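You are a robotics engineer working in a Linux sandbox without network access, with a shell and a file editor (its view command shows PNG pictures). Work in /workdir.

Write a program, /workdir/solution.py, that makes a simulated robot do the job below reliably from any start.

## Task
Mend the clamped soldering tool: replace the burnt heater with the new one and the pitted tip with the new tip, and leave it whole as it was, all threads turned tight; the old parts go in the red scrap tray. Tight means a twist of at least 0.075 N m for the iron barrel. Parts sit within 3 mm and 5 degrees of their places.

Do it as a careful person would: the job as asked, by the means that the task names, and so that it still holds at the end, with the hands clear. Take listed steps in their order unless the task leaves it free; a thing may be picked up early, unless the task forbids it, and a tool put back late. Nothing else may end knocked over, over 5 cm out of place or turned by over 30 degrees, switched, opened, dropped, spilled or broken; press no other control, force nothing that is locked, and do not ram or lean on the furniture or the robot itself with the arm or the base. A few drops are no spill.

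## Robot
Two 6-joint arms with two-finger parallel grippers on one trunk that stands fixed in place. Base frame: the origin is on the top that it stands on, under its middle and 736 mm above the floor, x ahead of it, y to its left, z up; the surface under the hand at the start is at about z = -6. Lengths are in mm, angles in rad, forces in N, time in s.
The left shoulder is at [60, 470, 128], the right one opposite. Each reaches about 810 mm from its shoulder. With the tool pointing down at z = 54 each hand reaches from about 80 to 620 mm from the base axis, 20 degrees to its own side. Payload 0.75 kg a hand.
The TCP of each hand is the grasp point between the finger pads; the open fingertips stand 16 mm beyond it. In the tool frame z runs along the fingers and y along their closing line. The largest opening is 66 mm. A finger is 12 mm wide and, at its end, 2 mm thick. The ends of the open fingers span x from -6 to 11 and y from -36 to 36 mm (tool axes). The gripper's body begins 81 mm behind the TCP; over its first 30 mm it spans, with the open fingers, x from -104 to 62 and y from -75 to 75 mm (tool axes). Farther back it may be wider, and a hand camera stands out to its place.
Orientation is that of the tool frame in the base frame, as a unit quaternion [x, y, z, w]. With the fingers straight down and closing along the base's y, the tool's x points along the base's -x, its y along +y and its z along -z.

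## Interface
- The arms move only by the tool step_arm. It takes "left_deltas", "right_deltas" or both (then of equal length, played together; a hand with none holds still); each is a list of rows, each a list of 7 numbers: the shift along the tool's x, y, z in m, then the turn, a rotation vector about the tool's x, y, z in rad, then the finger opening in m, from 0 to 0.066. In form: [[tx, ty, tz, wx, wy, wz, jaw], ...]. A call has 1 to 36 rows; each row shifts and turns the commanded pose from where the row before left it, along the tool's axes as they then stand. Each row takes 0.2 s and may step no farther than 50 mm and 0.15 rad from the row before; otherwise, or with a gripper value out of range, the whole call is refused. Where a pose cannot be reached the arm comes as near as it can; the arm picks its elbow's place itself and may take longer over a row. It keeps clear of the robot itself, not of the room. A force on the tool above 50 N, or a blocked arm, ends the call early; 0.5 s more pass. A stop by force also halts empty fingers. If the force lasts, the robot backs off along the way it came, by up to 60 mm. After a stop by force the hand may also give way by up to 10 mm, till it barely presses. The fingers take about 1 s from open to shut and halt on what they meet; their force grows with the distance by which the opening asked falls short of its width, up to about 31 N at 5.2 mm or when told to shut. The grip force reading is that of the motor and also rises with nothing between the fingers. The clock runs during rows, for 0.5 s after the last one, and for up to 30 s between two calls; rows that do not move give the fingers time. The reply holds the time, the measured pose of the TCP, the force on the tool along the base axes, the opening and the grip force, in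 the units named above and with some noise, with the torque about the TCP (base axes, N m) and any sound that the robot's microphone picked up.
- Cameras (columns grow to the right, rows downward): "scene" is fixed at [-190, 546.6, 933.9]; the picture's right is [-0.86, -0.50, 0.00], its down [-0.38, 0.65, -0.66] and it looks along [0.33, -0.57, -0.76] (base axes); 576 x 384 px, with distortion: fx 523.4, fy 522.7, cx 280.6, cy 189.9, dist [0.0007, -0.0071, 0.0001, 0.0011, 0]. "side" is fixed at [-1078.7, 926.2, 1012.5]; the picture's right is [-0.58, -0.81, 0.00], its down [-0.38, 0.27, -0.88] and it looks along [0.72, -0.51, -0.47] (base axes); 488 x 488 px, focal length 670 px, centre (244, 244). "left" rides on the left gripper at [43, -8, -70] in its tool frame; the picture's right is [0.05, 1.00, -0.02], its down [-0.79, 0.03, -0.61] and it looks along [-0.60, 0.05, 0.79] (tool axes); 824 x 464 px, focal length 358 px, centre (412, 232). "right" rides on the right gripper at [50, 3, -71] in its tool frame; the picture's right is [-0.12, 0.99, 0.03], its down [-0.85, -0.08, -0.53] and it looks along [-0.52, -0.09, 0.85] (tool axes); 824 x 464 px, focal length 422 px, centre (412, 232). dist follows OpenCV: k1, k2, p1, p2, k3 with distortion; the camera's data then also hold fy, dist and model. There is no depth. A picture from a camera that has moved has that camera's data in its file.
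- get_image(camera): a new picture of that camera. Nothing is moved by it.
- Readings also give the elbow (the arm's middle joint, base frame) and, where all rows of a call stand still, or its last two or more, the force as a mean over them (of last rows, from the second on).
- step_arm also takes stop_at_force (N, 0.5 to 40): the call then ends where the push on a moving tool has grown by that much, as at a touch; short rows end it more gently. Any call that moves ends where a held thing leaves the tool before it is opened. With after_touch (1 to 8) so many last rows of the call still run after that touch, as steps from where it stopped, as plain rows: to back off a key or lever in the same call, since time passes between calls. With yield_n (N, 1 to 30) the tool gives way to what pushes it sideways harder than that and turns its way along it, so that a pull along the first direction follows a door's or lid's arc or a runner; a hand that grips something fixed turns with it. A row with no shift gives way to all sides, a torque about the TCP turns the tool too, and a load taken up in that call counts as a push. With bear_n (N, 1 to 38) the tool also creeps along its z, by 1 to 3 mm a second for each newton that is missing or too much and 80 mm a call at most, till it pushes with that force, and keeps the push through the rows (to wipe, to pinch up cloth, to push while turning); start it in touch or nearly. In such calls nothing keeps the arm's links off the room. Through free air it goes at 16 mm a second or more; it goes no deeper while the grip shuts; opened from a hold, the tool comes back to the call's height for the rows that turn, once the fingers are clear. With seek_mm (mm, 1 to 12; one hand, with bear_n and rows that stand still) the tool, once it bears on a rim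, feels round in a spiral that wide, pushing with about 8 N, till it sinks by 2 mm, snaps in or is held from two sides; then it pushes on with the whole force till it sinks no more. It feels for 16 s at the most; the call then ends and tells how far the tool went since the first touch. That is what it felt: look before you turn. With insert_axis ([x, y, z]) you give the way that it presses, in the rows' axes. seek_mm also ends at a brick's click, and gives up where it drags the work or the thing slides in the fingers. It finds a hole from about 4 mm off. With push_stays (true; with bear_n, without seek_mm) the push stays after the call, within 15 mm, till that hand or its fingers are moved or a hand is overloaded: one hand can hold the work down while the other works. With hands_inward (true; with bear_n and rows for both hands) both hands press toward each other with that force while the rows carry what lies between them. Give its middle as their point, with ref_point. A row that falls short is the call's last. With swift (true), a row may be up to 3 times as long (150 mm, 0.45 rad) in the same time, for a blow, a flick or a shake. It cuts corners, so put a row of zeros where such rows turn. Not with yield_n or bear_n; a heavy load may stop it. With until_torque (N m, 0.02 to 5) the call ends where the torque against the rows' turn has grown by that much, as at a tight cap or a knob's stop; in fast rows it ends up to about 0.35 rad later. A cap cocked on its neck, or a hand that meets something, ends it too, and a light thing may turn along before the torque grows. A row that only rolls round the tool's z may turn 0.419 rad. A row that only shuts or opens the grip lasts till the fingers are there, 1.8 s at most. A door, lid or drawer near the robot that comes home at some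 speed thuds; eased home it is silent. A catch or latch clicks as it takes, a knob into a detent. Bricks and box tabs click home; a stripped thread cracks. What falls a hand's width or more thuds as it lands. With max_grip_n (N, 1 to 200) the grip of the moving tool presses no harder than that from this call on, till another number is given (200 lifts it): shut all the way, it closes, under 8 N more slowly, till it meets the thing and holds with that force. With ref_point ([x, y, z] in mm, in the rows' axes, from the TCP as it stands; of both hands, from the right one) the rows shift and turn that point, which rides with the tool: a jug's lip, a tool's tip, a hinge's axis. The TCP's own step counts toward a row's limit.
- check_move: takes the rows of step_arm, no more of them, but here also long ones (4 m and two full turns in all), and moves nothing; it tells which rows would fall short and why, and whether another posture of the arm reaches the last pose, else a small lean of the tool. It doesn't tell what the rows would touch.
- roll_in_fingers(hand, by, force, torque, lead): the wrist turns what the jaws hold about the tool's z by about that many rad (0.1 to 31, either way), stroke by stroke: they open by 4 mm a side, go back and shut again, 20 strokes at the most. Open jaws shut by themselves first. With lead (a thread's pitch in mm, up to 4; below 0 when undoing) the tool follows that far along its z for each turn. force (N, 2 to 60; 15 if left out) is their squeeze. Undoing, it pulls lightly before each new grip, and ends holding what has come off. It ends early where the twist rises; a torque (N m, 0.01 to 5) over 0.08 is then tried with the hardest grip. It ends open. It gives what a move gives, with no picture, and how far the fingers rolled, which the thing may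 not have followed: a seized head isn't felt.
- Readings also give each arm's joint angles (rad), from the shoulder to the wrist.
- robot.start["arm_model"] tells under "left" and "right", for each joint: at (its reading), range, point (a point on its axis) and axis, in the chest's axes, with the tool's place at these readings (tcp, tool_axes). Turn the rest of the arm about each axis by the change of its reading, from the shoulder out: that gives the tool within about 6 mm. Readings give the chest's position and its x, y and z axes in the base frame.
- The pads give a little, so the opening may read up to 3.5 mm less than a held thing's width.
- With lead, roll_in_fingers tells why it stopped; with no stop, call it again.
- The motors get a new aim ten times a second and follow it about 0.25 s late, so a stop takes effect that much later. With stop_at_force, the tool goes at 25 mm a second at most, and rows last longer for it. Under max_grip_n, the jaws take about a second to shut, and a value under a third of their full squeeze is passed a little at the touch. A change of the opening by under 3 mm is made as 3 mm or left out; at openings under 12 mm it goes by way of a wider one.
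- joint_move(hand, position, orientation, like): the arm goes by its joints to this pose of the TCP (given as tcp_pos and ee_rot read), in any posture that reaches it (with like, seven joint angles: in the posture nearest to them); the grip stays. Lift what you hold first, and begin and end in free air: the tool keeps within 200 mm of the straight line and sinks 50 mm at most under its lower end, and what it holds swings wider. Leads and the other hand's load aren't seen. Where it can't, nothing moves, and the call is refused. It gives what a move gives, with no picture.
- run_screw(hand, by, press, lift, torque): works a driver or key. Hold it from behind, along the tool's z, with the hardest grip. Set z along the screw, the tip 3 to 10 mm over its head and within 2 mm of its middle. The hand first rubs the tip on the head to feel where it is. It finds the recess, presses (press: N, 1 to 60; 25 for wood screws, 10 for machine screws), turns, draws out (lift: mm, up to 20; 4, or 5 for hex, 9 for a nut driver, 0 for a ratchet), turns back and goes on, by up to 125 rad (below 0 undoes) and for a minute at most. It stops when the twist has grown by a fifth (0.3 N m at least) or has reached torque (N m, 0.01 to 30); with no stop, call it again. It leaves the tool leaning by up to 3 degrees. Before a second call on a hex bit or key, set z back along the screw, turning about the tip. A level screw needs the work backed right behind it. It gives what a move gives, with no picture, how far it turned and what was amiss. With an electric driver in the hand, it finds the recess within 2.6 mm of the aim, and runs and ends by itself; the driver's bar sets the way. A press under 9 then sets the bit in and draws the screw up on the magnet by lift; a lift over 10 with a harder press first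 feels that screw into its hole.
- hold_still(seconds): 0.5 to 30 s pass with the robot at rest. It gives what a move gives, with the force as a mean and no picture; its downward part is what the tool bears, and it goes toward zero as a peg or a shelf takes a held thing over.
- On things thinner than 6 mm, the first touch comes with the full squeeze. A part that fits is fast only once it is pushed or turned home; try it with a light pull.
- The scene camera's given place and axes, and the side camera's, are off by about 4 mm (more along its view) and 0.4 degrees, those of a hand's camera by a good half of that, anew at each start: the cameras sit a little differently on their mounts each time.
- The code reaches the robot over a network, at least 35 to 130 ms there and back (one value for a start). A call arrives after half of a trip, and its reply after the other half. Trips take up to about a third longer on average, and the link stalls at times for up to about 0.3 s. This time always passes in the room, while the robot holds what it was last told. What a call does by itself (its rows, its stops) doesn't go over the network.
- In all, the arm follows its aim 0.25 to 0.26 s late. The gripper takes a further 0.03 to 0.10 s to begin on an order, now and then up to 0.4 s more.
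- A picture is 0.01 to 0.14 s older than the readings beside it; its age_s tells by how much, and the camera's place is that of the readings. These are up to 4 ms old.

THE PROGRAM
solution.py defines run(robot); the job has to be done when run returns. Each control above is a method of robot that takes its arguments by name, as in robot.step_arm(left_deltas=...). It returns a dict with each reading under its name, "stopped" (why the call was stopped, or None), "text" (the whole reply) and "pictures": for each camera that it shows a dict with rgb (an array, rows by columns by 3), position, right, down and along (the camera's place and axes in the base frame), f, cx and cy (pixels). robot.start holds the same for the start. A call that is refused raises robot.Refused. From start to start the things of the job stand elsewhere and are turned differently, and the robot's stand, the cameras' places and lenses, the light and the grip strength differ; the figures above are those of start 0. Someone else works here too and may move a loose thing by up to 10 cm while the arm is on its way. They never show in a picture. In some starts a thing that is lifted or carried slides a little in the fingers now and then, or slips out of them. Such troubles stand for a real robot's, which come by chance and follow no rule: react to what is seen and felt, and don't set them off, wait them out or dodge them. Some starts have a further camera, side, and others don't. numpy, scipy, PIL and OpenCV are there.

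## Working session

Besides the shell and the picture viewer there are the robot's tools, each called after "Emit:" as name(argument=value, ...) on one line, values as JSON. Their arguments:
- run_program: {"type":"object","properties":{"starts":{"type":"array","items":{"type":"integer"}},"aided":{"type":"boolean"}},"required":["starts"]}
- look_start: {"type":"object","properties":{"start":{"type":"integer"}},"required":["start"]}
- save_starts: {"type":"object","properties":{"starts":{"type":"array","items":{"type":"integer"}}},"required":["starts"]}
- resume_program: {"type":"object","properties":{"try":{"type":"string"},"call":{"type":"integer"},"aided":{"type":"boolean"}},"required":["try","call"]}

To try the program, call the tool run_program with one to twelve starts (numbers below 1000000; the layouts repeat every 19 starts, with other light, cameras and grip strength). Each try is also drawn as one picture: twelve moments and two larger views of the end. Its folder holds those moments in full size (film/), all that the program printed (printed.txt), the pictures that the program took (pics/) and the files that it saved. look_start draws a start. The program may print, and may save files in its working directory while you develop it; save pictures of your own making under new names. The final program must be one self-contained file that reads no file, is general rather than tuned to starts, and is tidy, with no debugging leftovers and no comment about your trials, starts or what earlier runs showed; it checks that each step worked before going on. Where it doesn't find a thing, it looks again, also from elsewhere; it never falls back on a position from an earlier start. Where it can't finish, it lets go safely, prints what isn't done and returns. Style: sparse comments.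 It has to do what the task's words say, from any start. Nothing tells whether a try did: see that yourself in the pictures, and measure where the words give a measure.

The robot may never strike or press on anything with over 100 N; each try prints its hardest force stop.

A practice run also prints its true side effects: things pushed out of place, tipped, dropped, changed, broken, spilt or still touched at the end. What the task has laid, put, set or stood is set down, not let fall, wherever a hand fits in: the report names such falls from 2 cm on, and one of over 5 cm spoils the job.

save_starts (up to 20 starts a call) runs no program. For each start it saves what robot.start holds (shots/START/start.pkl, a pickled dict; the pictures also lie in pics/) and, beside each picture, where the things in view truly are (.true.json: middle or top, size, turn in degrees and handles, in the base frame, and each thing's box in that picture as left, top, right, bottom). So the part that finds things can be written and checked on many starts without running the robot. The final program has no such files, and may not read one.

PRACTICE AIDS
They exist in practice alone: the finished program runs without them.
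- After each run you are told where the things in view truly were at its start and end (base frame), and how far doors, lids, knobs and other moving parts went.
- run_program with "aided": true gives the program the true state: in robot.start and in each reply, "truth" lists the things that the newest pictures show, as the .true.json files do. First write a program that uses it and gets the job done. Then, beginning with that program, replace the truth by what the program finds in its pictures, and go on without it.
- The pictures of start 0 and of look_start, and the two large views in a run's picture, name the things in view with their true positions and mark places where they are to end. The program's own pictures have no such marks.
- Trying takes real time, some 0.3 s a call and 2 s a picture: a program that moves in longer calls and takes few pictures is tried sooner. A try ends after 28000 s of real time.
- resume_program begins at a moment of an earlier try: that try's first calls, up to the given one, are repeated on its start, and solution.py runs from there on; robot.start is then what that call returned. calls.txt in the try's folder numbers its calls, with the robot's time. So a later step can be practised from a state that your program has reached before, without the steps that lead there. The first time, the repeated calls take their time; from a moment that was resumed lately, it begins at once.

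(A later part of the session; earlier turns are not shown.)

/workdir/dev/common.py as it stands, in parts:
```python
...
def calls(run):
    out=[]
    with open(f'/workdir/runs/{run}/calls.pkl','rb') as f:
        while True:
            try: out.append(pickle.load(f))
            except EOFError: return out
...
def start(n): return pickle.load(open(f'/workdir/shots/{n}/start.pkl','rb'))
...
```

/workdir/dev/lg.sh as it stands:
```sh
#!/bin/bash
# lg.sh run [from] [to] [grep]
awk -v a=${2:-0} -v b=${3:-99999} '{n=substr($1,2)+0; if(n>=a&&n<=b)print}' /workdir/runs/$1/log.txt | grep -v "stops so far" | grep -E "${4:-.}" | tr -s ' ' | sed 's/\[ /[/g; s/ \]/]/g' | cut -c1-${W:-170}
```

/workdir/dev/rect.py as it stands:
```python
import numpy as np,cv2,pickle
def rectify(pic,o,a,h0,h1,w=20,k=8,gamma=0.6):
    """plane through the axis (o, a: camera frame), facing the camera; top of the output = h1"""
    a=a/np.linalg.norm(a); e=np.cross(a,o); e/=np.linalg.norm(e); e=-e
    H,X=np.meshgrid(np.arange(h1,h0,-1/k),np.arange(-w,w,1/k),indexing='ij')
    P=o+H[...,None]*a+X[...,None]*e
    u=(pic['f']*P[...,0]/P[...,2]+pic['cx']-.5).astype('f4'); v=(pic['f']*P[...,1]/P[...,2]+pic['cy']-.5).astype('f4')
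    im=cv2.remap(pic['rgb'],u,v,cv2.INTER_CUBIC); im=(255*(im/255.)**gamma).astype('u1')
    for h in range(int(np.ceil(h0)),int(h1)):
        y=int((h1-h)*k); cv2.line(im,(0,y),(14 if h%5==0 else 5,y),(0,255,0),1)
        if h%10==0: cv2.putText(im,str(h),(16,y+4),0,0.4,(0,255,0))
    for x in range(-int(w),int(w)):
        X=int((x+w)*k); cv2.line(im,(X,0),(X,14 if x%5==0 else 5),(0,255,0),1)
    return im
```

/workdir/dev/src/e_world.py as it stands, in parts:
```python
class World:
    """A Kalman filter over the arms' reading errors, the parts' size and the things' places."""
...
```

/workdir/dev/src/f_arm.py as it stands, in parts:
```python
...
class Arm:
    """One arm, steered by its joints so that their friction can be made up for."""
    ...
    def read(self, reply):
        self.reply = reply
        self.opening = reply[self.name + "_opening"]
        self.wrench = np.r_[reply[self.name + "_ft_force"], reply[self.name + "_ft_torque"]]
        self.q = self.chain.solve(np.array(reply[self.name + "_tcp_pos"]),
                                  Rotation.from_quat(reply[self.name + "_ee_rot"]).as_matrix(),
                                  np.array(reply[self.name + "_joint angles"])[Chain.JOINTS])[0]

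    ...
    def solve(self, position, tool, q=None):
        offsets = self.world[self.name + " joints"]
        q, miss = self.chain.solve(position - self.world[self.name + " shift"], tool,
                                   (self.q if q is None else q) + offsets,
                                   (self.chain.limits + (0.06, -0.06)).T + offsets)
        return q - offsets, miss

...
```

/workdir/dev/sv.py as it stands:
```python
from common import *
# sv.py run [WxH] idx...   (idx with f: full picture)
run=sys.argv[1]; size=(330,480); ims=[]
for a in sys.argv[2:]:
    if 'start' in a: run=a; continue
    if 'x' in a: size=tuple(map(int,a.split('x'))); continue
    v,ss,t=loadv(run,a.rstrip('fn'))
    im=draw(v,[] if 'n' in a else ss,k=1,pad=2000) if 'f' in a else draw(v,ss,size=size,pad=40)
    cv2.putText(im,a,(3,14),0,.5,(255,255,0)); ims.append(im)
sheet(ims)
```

```bash
cd /workdir/dev && python3 sv.py 021_start49 21fn 22fn || rm m0.png; python3 - <<'E'
from common import *
for c in calls('021_start49'):
    if 108<=c[0]<=118: o=c[3]; print(c[0],len(list(c[2].values())[0]),o['right_tcp_pos'],np.degrees(Rotation.from_quat(o['right_ee_rot']).as_matrix()[:2,2]),o['right_ft_force'],o.get('heard'))
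E
./lg.sh 021_start52 598 622 'sight|seize|drive|settle|>>' | head -24
```

```text
108 2 [148.8, 2.4, 173.8] [-1.14  1.73] [1.6, 10.4, 4.5] None
109 8 [146.5, 2.8, 174.0] [-1.46  1.84] [0.0, 2.7, 2.2] None
110 3 [146.5, 3.4, 178.5] [-1.23  1.93] [-0.6, -1.7, -5.4] None
111 7 [146.3, 3.1, 198.6] [-1.32  2.17] [-1.2, -7.6, -5.2] None
112 8 [147.1, 2.8, 202.9] [-1.48  2.06] [-0.9, -6.3, -1.6] None
113 2 [147.1, 3.6, 201.9] [-0.91  1.95] [0.6, -2.7, 0.2] None
114 4 [146.2, 4.5, 200.4] [-0.96  2.07] [1.1, 2.7, 3.2] None
115 14 [146.9, 1.8, 269.5] [-1.14  2.23] [-3.5, -13.0, -8.1] None
117 4 [135.7, -45.2, 277.3] [-1.16  1.58] [3.0, 11.3, 5.7] thud, thud
118 7 [102.2, -226.6, 325.8] [ 2.18 19.57] [-0.3, 4.6, 4.6] None
#601 641s sight right barrel 0.7 317 [1.11 4.48 -0.36] [0.88 -0.33] [6.89 6.51 5.78] 0.894 [v325]
#603 643s sight right barrel 0.7 323 [-0.39 -0.25 1.46] [0.4 0.18] [1.2 2.1 3.31] 0.894 [v326]
#605 644s sight right barrel 0.66 325 [-0.42 0.15 -1.02] [0.66 0.29] [1.13 1.78 2.47] 0.894 [v327]
#607 646s sight right barrel 0.64 323 [-0.58 -0.26 1.31] [-0.13 -0.11] [1.01 1.52 1.79] 0.894 [v328]
#607 646s settle right 0 [-0.16 -0.34 0.89 -0.24 -0.41 0.02] 
#608 648s seize barrel 21.6 [0. -0.9 2.9 0.03 0. -0.02] 
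#609 650s >> step_arm stopped in row 5 (right hand): the held thing left the tool; the commanded pose is now the measured one ['stopped in row 5 (right hand): the held th
#610 650s sight right barrel 0.28 157 [-0.41 -0.19 -5.24] [0.79 0.38] [0.82 0.96 1.04] 0.894 [v329]
#613 662s sight left iron 0.72 175 [1.66 -3.16 -1.83] [-1.58 0.37] [4.92 6.32 4.29] 0.894 [v331]
#613 662s sight left new heater 0.66 111 [-0.26 0.43 -0.17] [0.17 0.32] [0.6 1.13 3.31] 0.894 [v332]
#613 662s sight left new tip 0.64 89 [0.91 -2.75 -0.61] [0.44 0.29] [0.5 0.88 2.88] 0.894 [v333]
#615 665s sight right barrel 0.22 177 [-1.06 -5.43 -2.98] [-0.46 -0.72] [0.85 1.11 1.18] 0.894 [v334]
#616 665s sight left barrel 0.87 232 [-4.02 -3.14 -26.49] [-0.87 -0.92] [4.97 5.14 5.21] 0.894 [v336]
#616 665s sight left iron 0.73 175 [2.15 -6.32 12.83] [0.09 0.2] [4.01 4.35 3.87] 0.894 [v337]
#616 665s sight left new heater 0.7 122 [-0.46 1.58 1.47] [-0.14 0.21] [0.54 1.1 3.18] 0.894 [v338]
#616 665s sight left new tip 0.66 90 [1.02 -2.11 0.18] [0.77 0.59] [0.48 0.82 2.92] 0.894 [v339]
#617 665s sight right barrel 0.31 167 [0.86 -0.79 -3.58] [0.78 -0.85] [2.74 2.96 2.96] 0.894 [v340]
#617 665s sight right iron 0.2 133 [-5.12 -7.64 3.6] [0.44 -0.05] [3.29 4.28 3.39] 0.894 [v341]
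#617 665s sight right new heater 0.19 22 [0.24 -0.01 0.01] [0.17 0.03] [3.18 3.94 3.4] 0.894 [v342]
#617 665s sight right new tip 0.25 25 [0.47 -0.15 0.03] [0.11 0.53] [3.13 3.79 3.44] 0.894 [v343]
#619 680s sight right barrel 0.46 191 [0.96 0.6 -12.33] [1.56 1.72] [2.75 3.01 3.01] 0.894 [v344]
#620 680s sight left barrel 0.84 199 [-0.71 0.07 0.46] [-0.02 0.09] [2.03 2.62 4.8] 0.894 [v346]
#620 680s sight left iron 0.73 175 [0.58 -1.8 -0.46] [-0.42 0.53] [0.42 0.75 2.7] 0.894 [v347]
#620 680s sight left new heater 0.69 126 [-0.46 1.33 0.49] [-0.03 0.46] [0.31 0.66 2.45] 0.894 [v348]
```

View /workdir/dev/m0.png

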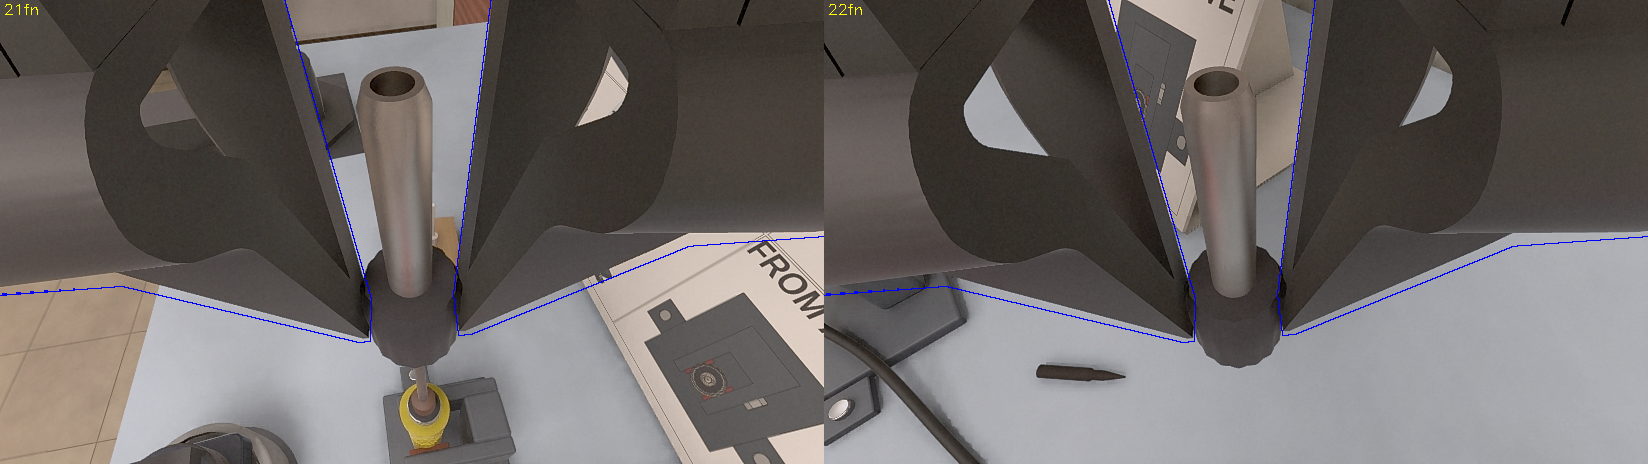

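```bash
cd /workdir/dev && for s in 48 50 52 54; do echo == $s; W=400 ./lg.sh 021_start$s 0 9999 'sight|surprise|seize' | awk '/surprise/{if(p!="")print p" S"$4; p=""; next} /seize/{print $1,$3,$4,$5,$6; next} {p=$0}' | sed 's/sight //; s/\] \[[^]]*\] 0\.[0-9]* /] /' | cut -c1-110; done
```

```text
== 48
#129 seize pitted tip 5.1
#169 seize burnt heater 2.4
#216 seize new heater 2.7
#228 325s right new heater 0.55 178 [6.37 -25.59 -19.21] [-0.8 -0.71] [v65] S21.987
#229 325s left iron 0.58 141 [11.67 -7.58 -14.36] [-0.63 0.12] [v67] S17.471
#232 328s right iron 0.75 157 [-6.84 7.63 9.55] [0.67 0.07] [v69] S28.186
#232 328s right new heater 0.72 98 [-4.27 9.16 9.9] [-1. -0.7] [v70] S22.074
#306 seize new tip 5.4
#387 seize barrel 22.1 [0.3
#392 506s right new tip 0.63 96 [-4.37 -3.01 -0.58] [0.96 -0.14] [v171] S24.988
#395 510s right new tip 0.68 96 [-14.35 -9.56 -3.37] [-0.81 1.32] [v176] S264.929
#403 517s right new tip 0.78 95 [4.9 -4.96 5.91] [-1.46 1.46] [v194] S383.01
== 50
#156 seize pitted tip 5.1
#201 seize burnt heater 2.7
#251 seize new heater 2.4
#371 seize new tip 5.1
#500 seize barrel 21.6 [0.2
#509 618s right iron 0.47 110 [11.46 11.91 6.07] [0.65 -0.] [v225] S106.336
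#519 627s right new tip 0.45 70 [-1.03 -6.56 2.66] [-0.78 1.22] [v245] S52.009
#549 659s right new heater 0.84 143 [0.47 -1.49 0.65] [1.36 0.11] [v289] S19.813
#549 659s right new tip 0.46 101 [-3.84 -7.21 -0.06] [0.2 0.78] [v290] S24.204
#582 695s left new tip 0.59 64 [2.91 3.74 -0.75] [-0.98 0.61] [v330] S97.645
#582 695s left new heater 0.72 44 [3.57 3.98 0.45] [0.57 -0.3] [v331] S113.342
== 52
#140 seize pitted tip 5.0
#177 seize burnt heater 2.9
#221 seize new heater 2.5
#304 seize new tip 5.4
#365 434s left new heater 0.71 87 [-4.35 2.35 -3.82] [-0.09 -0.83] [v148] S68.495
#394 460s right new tip 0.66 59 [-11.49 -11.4 -8.] [0.54 -0.18] [v168] S23.566
#463 518s left new heater 0.74 77 [-5.44 1.18 0.33] [-0.23 -1.43] [v211] S28.161
#509 556s right new tip 0.73 61 [-4.67 -1.05 -8.73] [-0.29 0.3] [v252] S16.049
#553 593s left new heater 0.8 83 [-3.78 1.23 1.03] [-0.46 -1.4] [v281] S20.078
#608 seize barrel 21.6 [0.
#616 665s left barrel 0.87 232 [-4.02 -3.14 -26.49] [-0.87 -0.92] [v336] S36.951
#619 680s right barrel 0.46 191 [0.96 0.6 -12.33] [1.56 1.72] [v344] S17.429
#621 680s right barrel 0.56 193 [0.91 0.33 -14.73] [1.47 1.09] [v350] S26.182
#621 680s right new tip 0.55 75 [-5.91 1.22 -3.43] [0.05 0.96] [v353] S136.307
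#656 720s left new tip 0.66 42 [-8.77 5.47 -0.03] [0.66 0.96] [v394] S246.779
#657 720s right new heater 0.81 41 [-0.6 -1.59 -3.54] [0.32 0.23] [v397] S18.893
#666 733s left new heater 0.47 42 [2.31 1.68 0.13] [0.58 0.26] [v403] S38.725
== 54
#141 seize pitted tip 5.8
#181 seize burnt heater 2.9
#222 seize new heater 3.1
#283 seize new tip 5.9
#339 seize barrel 24.3 [-1.3
#378 456s left new heater 0.85 34 [3.04 2.48 0.33] [0.34 -0.63] [0.22 0.41 0.93] 1.002 [v196] S86.203
#379 456s right new tip 0.5 79 [-3.23 -4.01 0.26] [0.01 -0.3] [0.41 0.51 0.76] 1.002 [v201] S56.573
```

```bash
cd /workdir/dev && W=120 ./lg.sh 021_start52 312 440 'offset|settle|sink|drive' | awk '{ $2=""; print}' | head -44
```

```text
#317  offset [0.93 37.1 83.26] [0.01 0.5] [3, 3]
#321  offset [-2.85 -0.33 73.45] [-0.17 -0.48] [3, 2]
#329  settle left 8 [1.93 0.36 -0.35 -1.03 0.04 0.62]
#332  offset [-2.55 -0.6 70.93] [-0.02 -1.06] [3, 2]
#340  settle left 8 [2.88 1.7 -0.62 -0.8 -0.17 0.79]
#343  offset [-3.41 -1.8 70.69] [0.17 -0.9] [3, 2]
#351  settle left 8 [1.64 0.27 -0.67 -1.28 -0.44 0.3]
#354  offset [-2.6 -0.56 70.96] [0.51 -1.3] [3, 2]
#362  settle left 8 [-2.66 0.42 -1.8 -1.39 -0.15 0.24]
#365  offset [0.71 -0.67 69.5] [0.15 -1.47] [3, 2]
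#373  settle left 8 [0.02 0.21 0.03 -1.95 0.16 2.14]
#376  offset [-0.79 0.42 71.49] [-0.08 -1.95] [3, 2]
#384  settle left 8 [2.15 0.93 0.57 -0.06 -0.09 1.29]
#385  sink 8.398 3.475 [-1.4 2.9 0.7 0.22 0.01 0.01]
#386  sink 4.922 0.4 [-1.1 5.3 -0.2 0.15 -0.07 0.04]
#389  offset [-3.01 -3.25 66.13] [0.21 -0.22] [3, 2]
#390  drive 0.0 7.744 [-0.23 -0.94 -2.46] [-0.9 7.7 -4.4 -0.26 0.03 -0.04] 5.0
#391  drive 0.0 5.318 [-1.45 -1.1 2.86] [0.3 7.9 -4.2 -0.29 0.03 -0.03] 5.0
#395  offset [1.19 -2.45 74.19] [0.07 0.04] [2, 2]
#402  settle left 7 [0.2 -0.29 -0.02 -0.67 0.51 1.02]
#405  offset [-1. -0.17 70.36] [-0.4 -0.67] [3, 2]
#413  settle left 8 [2.23 0.84 -2.8 -0.58 0.05 0.96]
#416  offset [-3.1 -1.61 73.01] [0.05 -0.4] [3, 2]
#424  settle left 8 [0.96 0.25 0.25 -0.56 -0.03 -0.19]
#427  offset [-1.89 -1.03 69.75] [0.19 -0.5] [3, 2]
#435  settle left 8 [1.13 0.08 0.28 -0.58 0.01 0.35]
#438  offset [-1.88 -1.1 69.83] [0.12 -0.62] [3, 2]
```

```bash
cd /workdir/dev && W=140 ./lg.sh 021_start52 340 356 'sight' | head -14
```

```text
#341 416s sight left new tip 0.69 69 [-0.01 0.1 0.03] [0.17 -0.43] [0.25 0.61 1.02] 0.894 [v130]
#342 416s sight right new heater 0.86 190 [-0.41 -0.73 0.18] [-0.48 -1.52] [0.37 0.46 1.36] 0.894 [v131]
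#342 416s sight right iron 0.67 175 [0.5 0.98 -0.53] [0.02 -0.03] [0.23 0.5 1.31] 0.894 [v132]
#342 416s sight right new tip 0.84 57 [-0.48 -1.06 -0.32] [0.33 -0.95] [3.17 3.09 3.02] 0.894 [v133]
#343 416s sight left new heater 0.74 83 [-0.29 0.97 1.02] [-0.03 -1.02] [1.23 1.05 1.73] 0.894 [v134]
#343 416s sight left new tip 0.68 69 [-0. 0.04 0.02] [0.12 -0.64] [0.12 0.3 0.91] 0.894 [v135]
#343 416s sight left iron 0.0 0 [0. 0. 0.] [0.06 0.] [0.43 0.77 1.26] 0.894 [v136]
#352 425s sight left new tip 0.7 69 [-0.01 0.09 0.02] [0.44 -0.84] [0.25 0.61 1.02] 0.894 [v137]
#353 425s sight right new heater 0.87 190 [-0.35 -0.62 0.08] [-0.5 -1.57] [0.37 0.45 1.26] 0.894 [v138]
#353 425s sight right iron 0.67 175 [0.64 1.22 -0.64] [-0.01 -0.1] [0.22 0.48 1.23] 0.894 [v139]
#353 425s sight right new tip 0.82 50 [-0.25 -0.14 0.04] [0.66 -1.37] [3.08 2.36 2.82] 0.894 [v140]
#354 425s sight left new heater 0.75 87 [-0.25 0.78 0.89] [-0.08 -1.11] [1.12 1.12 1.53] 0.894 [v141]
#354 425s sight left new tip 0.68 69 [-0.01 -0.02 -0.02] [0.51 -1.07] [0.12 0.3 0.9] 0.894 [v142]
#354 425s sight left iron 0.0 0 [0. 0. 0.] [0.06 0.] [0.41 0.76 1.24] 0.894 [v143]
```

```bash
cd /workdir/dev && cat > t15.py <<'E'
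from common import *
run,a,b=sys.argv[1],int(sys.argv[2]),int(sys.argv[3])
class R: start=pickle.load(open(f'/workdir/runs/{run}/start.pkl','rb'))
w=World(); A={n:Arm(R,n,w) for n in('left','right')}; q0=None
for c in calls(run):
    if a<=c[0]<=b:
        n=[k for k in c[2] if 'deltas' in k][0][:-7]; arm=A[n]; arm.read(c[3]); cmd=arm.chain.solve(*c[4][n],arm.q)[0]
        if q0 is None: q0=arm.q; last=arm.q; print(q0)
        f=lambda x:' '.join('%4d'%round(v*1000) for v in x)
        print(c[0],n[0],len(c[2][n+'_deltas']),'lag',f(cmd-arm.q),'| moved',f(arm.q-last),'| at',f(arm.q-q0)); last=arm.q
E
python3 t15.py 021_start52 321 351
```

```text
[1.5  0.31 1.22 0.   1.11 0.03]
322 l 2 lag   -7  -11    4   17  -12   -2 | moved    0    0    0    0    0    0 | at    0    0    0    0    0    0
323 l 2 lag   -6  -33   -4   19   -3  -11 | moved   12   -2    5   -3   -7    4 | at   12   -2    5   -3   -7    4
324 l 2 lag   -8  -38    3   14   -9    0 | moved  -11    1   -3    2    8    2 | at    1   -1    2    0    1    6
325 l 2 lag   -4  -41    2   16   -8   -7 | moved    9    1   -1    0   -3    2 | at   10    0    1    0   -2    7
326 l 2 lag   -8  -42    1   14  -12   -7 | moved   -9    0    0    2    0  -10 | at    1   -1    1    2   -2   -2
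327 l 2 lag   -4  -44    1   17  -11   -4 | moved    8   -4   -1   -1    0    0 | at    9   -4    0    1   -1   -3
328 l 2 lag   -5  -26    3   12   -8    0 | moved  -10    1   -2    5    4    3 | at   -1   -3   -2    6    3    0
329 l 2 lag   -2  -24    2   14  -13   -2 | moved    8    0   -1    2    1  -16 | at    7   -4   -3    8    4  -15
333 l 2 lag   -7  -27    5   13  -14    0 | moved   -8   -1    0    1   -3    2 | at   -1   -4   -3    9    1  -13
334 l 2 lag   -4  -24   -1   18  -10   -5 | moved    9   -1    2   -2    7    3 | at    8   -5   -1    8    8  -10
335 l 2 lag   -8  -26    4   18  -20   -4 | moved   -8    1   -3   -1   -4    2 | at    0   -4   -4    6    4   -7
336 l 2 lag   -1  -25    1   12  -11   -1 | moved    6    1    0    5   -3   -1 | at    6   -4   -5   11    2   -8
337 l 2 lag   -7  -22   -3   15    0   -6 | moved   -8   -3   16    1  -14   -9 | at   -2   -6   12   12  -12  -17
338 l 2 lag   -2  -42   -1   17  -17   -4 | moved    7    2   -3   -1    3    2 | at    5   -5    9   11   -9  -15
339 l 2 lag   -8  -44    4   16  -15    0 | moved   -6    1   -8    1    1   -1 | at   -1   -4    0   12   -8  -17
340 l 2 lag   -4  -24   -4   15   -2    0 | moved    7    0    0    1    3   -2 | at    7   -5    1   13   -6  -18
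344 l 2 lag   -7  -27   -1   17   -5   -3 | moved  -10    0   -1   -2    4    5 | at   -3   -4    0   11   -2  -13
345 l 2 lag   -5  -24   -4   16   -6   -2 | moved   11   -1    0    0    4    0 | at    8   -5   -1   11    2  -12
346 l 2 lag   -7  -25   -2   16  -10   -7 | moved  -11    0   -2    1   -1   -3 | at   -3   -5   -3   12    1  -16
347 l 2 lag   -5  -26    8   20  -11   -5 | moved   11    1   -1   -4    0    3 | at    8   -4   -4    9    1  -13
348 l 2 lag   -6  -25   11   14  -13    0 | moved  -12    0   -1    2    2   -2 | at   -4   -4   -5   11    4  -15
349 l 2 lag   -1  -24   10   16  -10   -4 | moved    8    0    2    0   -1    2 | at    4   -4   -4   11    2  -13
350 l 2 lag   -9  -24   -2   17   -4   -2 | moved   -3   -1    1   -1    1    0 | at    1   -5   -3   11    4  -13
351 l 2 lag    0  -25   -3   12  -10   -4 | moved    3    0    1    5   -1    2 | at    3   -5   -2   15    3  -11
```

```bash
cd /workdir/dev && W=120 ./lg.sh 021_start50 378 600 'offset|settle|sink' | awk '/offset/{printf "%s o%s %s %s; ", $1,$4,$5,$6} /settle/{printf "s%s ", $5} /sink/{printf "sink %s/%s ", $5,$4}' | fold -w 200; echo;  python3 t15.py 021_start50 400 416
```

```text
#386 o[-2.56 -36.47 85.86]; #390 o[3.89 0.57 76.9]; s8 #401 o[0.79 -0.52 72.22]; s8 #412 o[0.3 0.02 71.97]; s8 #423 o[0.23 0.33 71.51]; s8 #434 o[-0.04 0.92 70.7]; s8 #445 o[1.14 0.35 70.36]; s8 sink 
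4.14/8.468 sink -0.023/4.323 #458 o[-1.29 2.8 66.16]; #466 o[0.89 -0.03 73.24]; s3 sink 9.487/10.104 #473 o[0.16 1.25 62.76]; #482 o[-0.13 0.61 42.9]; s0 s1 #509 o[-10.86 -48.73 95.6]; #513 o[-1.42 2.
32 91.76]; s3 #519 o[-1.3 -0.23 90.82]; s0 #525 o[-1.08 1.12 60.18]; s4 #532 o[-0.09 -0.04 64.95]; s0 #538 o[-0.46 -0.64 41.64]; #544 o[0.44 -1.1 13.95]; #549 o[-0.15 1.15 98.04]; s3 #555 o[0.07 0.25 
91.48]; s0 #561 o[-0.24 0.4 60.83]; s2 #566 o[-0.37 -0.2 63.45]; s0 #573 o[-0.76 -0.88 41.24]; #583 o[0.08 0.24 5.]; s4 s1 
[ 1.39 -0.17  1.81  0.13  0.99 -0.06]
402 r 2 lag   -9  -23   -2   21   -2  -17 | moved    0    0    0    0    0    0 | at    0    0    0    0    0    0
403 r 2 lag   -7  -21   -5   19    2  -15 | moved    0    0    0    0    0    0 | at    0    0    0    0    0    0
404 r 2 lag   -6  -21   -5   19    2  -15 | moved    0    0    0    0    0    0 | at    0    0    0    0    0    0
405 r 2 lag   -4  -21   -4   15    1  -11 | moved   -1    0    0    4    0   -5 | at   -1    0    0    4    0   -5
406 r 2 lag   -5  -21   -5   19    2  -15 | moved    0    0    0    0    0    0 | at   -1    0    0    4    0   -5
407 r 2 lag   -4  -21   -5   17    3  -13 | moved    2    0    0    2   -1   -2 | at    1    0    0    6   -1   -7
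408 r 2 lag   -9  -20   -6   20    4  -17 | moved   -1   -1    2   -1   -2  -12 | at    0   -1    2    6   -3  -19
409 r 2 lag   -6  -20   -6   13    4   -5 | moved   -3   -1    2    6   -2   19 | at   -3   -1    3   12   -5    0
413 r 2 lag  -10  -22   -3   21   -1  -21 | moved    0    0    0    0    0    0 | at   -3   -1    3   12   -5   -1
414 r 2 lag   -6  -22   -4   19    2  -18 | moved   -1    1    0    0    0  -22 | at   -4    0    3   12   -5  -22
415 r 2 lag   -5  -21   -5   19    2  -13 | moved    0    0    0    0    0    0 | at   -4    0    3   12   -5  -22
416 r 2 lag   -4  -21   -5   19    2  -13 | moved    0    0    0    0    0    0 | at   -4    0    3   12   -5  -22
```

```bash
cd /workdir/dev && W=120 ./lg.sh 021_start50 390 473 'settle|sink|offset' ;  python3 t15.py 021_start50 446 456;  W=120 ./lg.sh 021_start50 538 544 'drive|offset'
```

```text
#390 506s offset [3.89 0.57 76.9] [0.24 0.29] [3, 2] 
#398 515s settle right 8 [-0.72 0.35 -1.24 1.59 -0.3 -2.42] 
#401 515s offset [0.79 -0.52 72.22] [0.2 1.44] [3, 2] 
#409 524s settle right 8 [-0.31 -0.01 -1.11 1.3 -0.82 -2.25] 
#412 524s offset [0.3 0.02 71.97] [0.86 1.36] [3, 2] 
#420 533s settle right 8 [-0.4 -0.3 -0.6 1.48 -0.28 -3.66] 
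#423 533s offset [0.23 0.33 71.51] [0.33 1.47] [3, 2] 
#431 542s settle right 8 [0.52 -0.67 0.18 1.69 0.13 -1.92] 
#434 542s offset [-0.04 0.92 70.7] [-0.26 1.56] [3, 2] 
#442 550s settle right 8 [-1.03 0.04 0.56 1.38 -0.73 -5.82] 
#445 550s offset [1.14 0.35 70.36] [0.71 1.26] [3, 2] 
#453 559s settle right 8 [1.44 -0.42 0.49 1.36 -0.74 -7.18] 
#454 561s sink 8.468 4.14 [0.3 -2.2 6. -0.24 0.01 0.06] 
#455 562s sink 4.323 -0.023 [0.6 -2.2 6.1 -0.25 0.11 0.02] 
#458 562s offset [-1.29 2.8 66.16] [1.49 0.86] [3, 2] 
#466 570s offset [0.89 -0.03 73.24] [0.46 -0.04] [3, 2] 
#469 575s settle right 3 [-0.15 0.34 -1.15 0.46 0.03 1.42] 
#470 576s sink 10.104 9.487 [-0.6 -1.4 0.6 -0.02 0. -0.02] 
#473 576s offset [0.16 1.25 62.76] [0.4 1.25] [3, 2] 
[ 1.37 -0.17  1.82  0.18  0.97 -0.17]
446 r 2 lag   -5  -22   -3   21   -2  -23 | moved    0    0    0    0    0    0 | at    0    0    0    0    0    0
447 r 2 lag   -6  -21   -3   18    2  -21 | moved    1    1   -1    3    0   -6 | at    1    1   -1    3    0   -6
448 r 2 lag   -8  -22   -3   20    0  -24 | moved   -1    1   -1    1    3  -11 | at    0    2   -2    5    2  -18
449 r 2 lag   -8  -21   -5   22    2  -27 | moved    0    0    0    0    0    0 | at    0    2   -2    5    2  -18
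450 r 2 lag   -8  -20   -6   21    4  -23 | moved    0   -1    1    0   -2   -6 | at    0    1   -1    5    1  -24
451 r 2 lag   -8  -20   -7   15    5  -16 | moved    0   -1    2    7   -2  -11 | at    0    0    1   12   -2  -35
452 r 2 lag  -14  -22   -2   23    0  -15 | moved    1    1   -2   -2    3   15 | at    1    1   -1   10    1  -20
453 r 2 lag  -14  -21   -5   22    2  -17 | moved    0    0    0    0    0    0 | at    1    1   -1   10    1  -20
454 r 6 lag   -6    3   -7   15    8  -12 | moved   -3    9    3    6   -6   -5 | at   -2   11    1   16   -5  -25
455 r 4 lag   -8    0   -2   16    3  -16 | moved   -1    3   -2    5   -1   -1 | at   -2   13   -1   21   -6  -26
#538 645s offset [-0.46 -0.64 41.64] [0.01 0.17] [3, 2] 
#539 649s drive 0.0 9.599 [0.5 -0.92 32.03] [-1. 1.1 3.9 -0.23 -0.01 -0.01] 21.6 
#540 650s drive 0.0 10.385 [0.71 -1.99 21.65] [0.8 2.7 3.8 -0.25 0.02 0.01] 21.6 
#541 652s drive 0.0 7.302 [0.71 -0.77 14.35] [0.6 4.1 9.1 -0.25 0.02 0.08] 21.6 
#544 652s offset [0.44 -1.1 13.95] [-0.03 -0.41] [3, 2] 
```

```bash
cd /workdir/dev && W=100 ./lg.sh 021_start50 0 900 'heard'; W=120 ./lg.sh 021_start50 278 296 'drive|offset|sink|fitted'; for r in $(ls ../runs | grep -E '^(018|019|021)'); do echo -n "$r: "; ./lg.sh $r 0 999 'heard|fitted' | sed 's/.*heard: \([a-z, ]*\).*/\1/; s/.*fitted \([-0-9.]*\).*/F\1/' | tr '\n' ' '; echo; done
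```

```text
#210 279s >> step_arm None ['heard: pop'] 
#541 652s >> step_arm None ['heard: snap'] 
#280 362s sink 8.984 7.752 [-1.5 -6.9 0.9 0.07 -0.01 0.01] 
#283 362s offset [0.53 0.47 6.62] [0.16 1.49] [2, 2] 
#284 365s drive 0.0 0.176 [0.24 0.45 6.45] [1.9 2.8 7. -0.45 -0.02 0.03] 2.4 
#285 366s drive 4.0 0.712 [0.28 0.42 5.74] [-1.1 -5.9 8.4 0.06 -0.08 0.01] 2.4 
#286 367s drive 8.0 4.744 [-0.1 0.52 1.] [0.5 0. 13.8 0.04 0.01 -0.03] 2.4 
#289 367s offset [0.17 0.38 1.34] [-0.2 0.1] [2, 2] 
#295 373s fitted 0.569 [0.04 0.46] [2, 2] 
018_start40: pop snap F-0.401 F-0.505 
018_start41: pop snap F-0.509 F-0.576 
018_start42: pop snap F0.279 F0.585 
018_start43: pop snap F-0.13 F-0.133 
018_start44: pop snap F-0.232 F-0.847 
018_start50: pop 
019_start41: pop snap F-0.462 F-0.462 
019_start45: pop snap F-0.052 F0.159 
019_start46: pop snap F0.143 F0.168 
019_start47: pop snap F-0.118 F-0.208 
019_start48: 
019_start49: pop snap F-0.068 F0.613 thud 
019_start50: pop snap F-0.943 
019_start51: pop 
021_start48: pop snap F-0.174 F-0.218 
021_start49: thud, thud 
021_start50: pop F0.569 F1.302 snap 
021_start51: pop snap F-0.219 F0.156 
021_start52: pop snap F0.019 F0.323 
021_start53: pop snap F-0.051 F0.162 
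021_start54: pop snap F-0.153 F-0.13 
021_start55: pop snap F-0.063 F-0.206 
```

```bash
cd /workdir/dev && python3 - <<'E'
from common import *
for c in calls('021_start52'):
    if 608<=c[0]<=618 or c[0] in (630,650,670,690): o=c[3]; print(c[0],list(c[2])[0][0],len(list(c[2].values())[0]),o['time_s'],o['right_tcp_pos'],o['right_opening'],o['right_grip_force'],o['right_ft_force'],o.get('heard'))
E
W=120 ./lg.sh 021_start52 608 760 'offset|settle|twist' | awk '/offset/{printf "%s o%s %s %s; ", $1,$4,$5,$6} /settle/{printf "s%s ", $5} /twist/{print}' | fold -w 200;  python3 sv.py 021_start52 329fn 346fn || rm m0.png
```

```text
608 r 2 647.9 [283.7, -225.6, 23.6] 21.6 30.8 [0.0, -0.9, 2.9] None
609 r 12 649.8 [282.5, -226.2, 61.8] 7.9 30.5 [-1.2, -0.2, -0.2] None
611 r 11 659.6 [69.5, -251.4, 323.5] 7.9 30.6 [0.9, 1.3, -3.6] None
612 l 10 662.3 [69.3, -251.6, 323.6] 7.9 30.9 [0.9, 0.9, -4.8] None
614 r 9 665.1 [91.4, -115.2, 256.7] 7.9 31.0 [-1.0, -6.9, -4.6] None
618 r 7 679.5 [99.9, -69.0, 279.4] 7.9 31.3 [-1.6, -8.9, -6.7] None
630 r 2 698.5 [96.9, -68.3, 275.2] 7.9 30.9 [0.6, 3.6, 3.1] None
670 r 2 738.5 [99.7, -68.3, 190.2] 40.3 0.0 [-0.3, 0.3, -0.8] None
690 r 13 771.7 [96.7, -69.0, 164.2] 21.6 16.4 [2.4, 3.5, -2.9] None
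#617 o[-4.05 -46.42 72.63]; #621 o[2.81 2.95 87.2]; s4 #628 o[-0.72 -2.89 96.12]; s2 #633 o[0.69 0.33 88.85]; s0 #640 o[0.6 3.65 59.29]; s8 #651 o[-0.31 0.43 63.37]; s0 #657 o[1.09 2.62 40.99]; #667 o
[0.02 0.25 4.9]; s2 s1 s4 s4 s6 s1 s2 s4 
```

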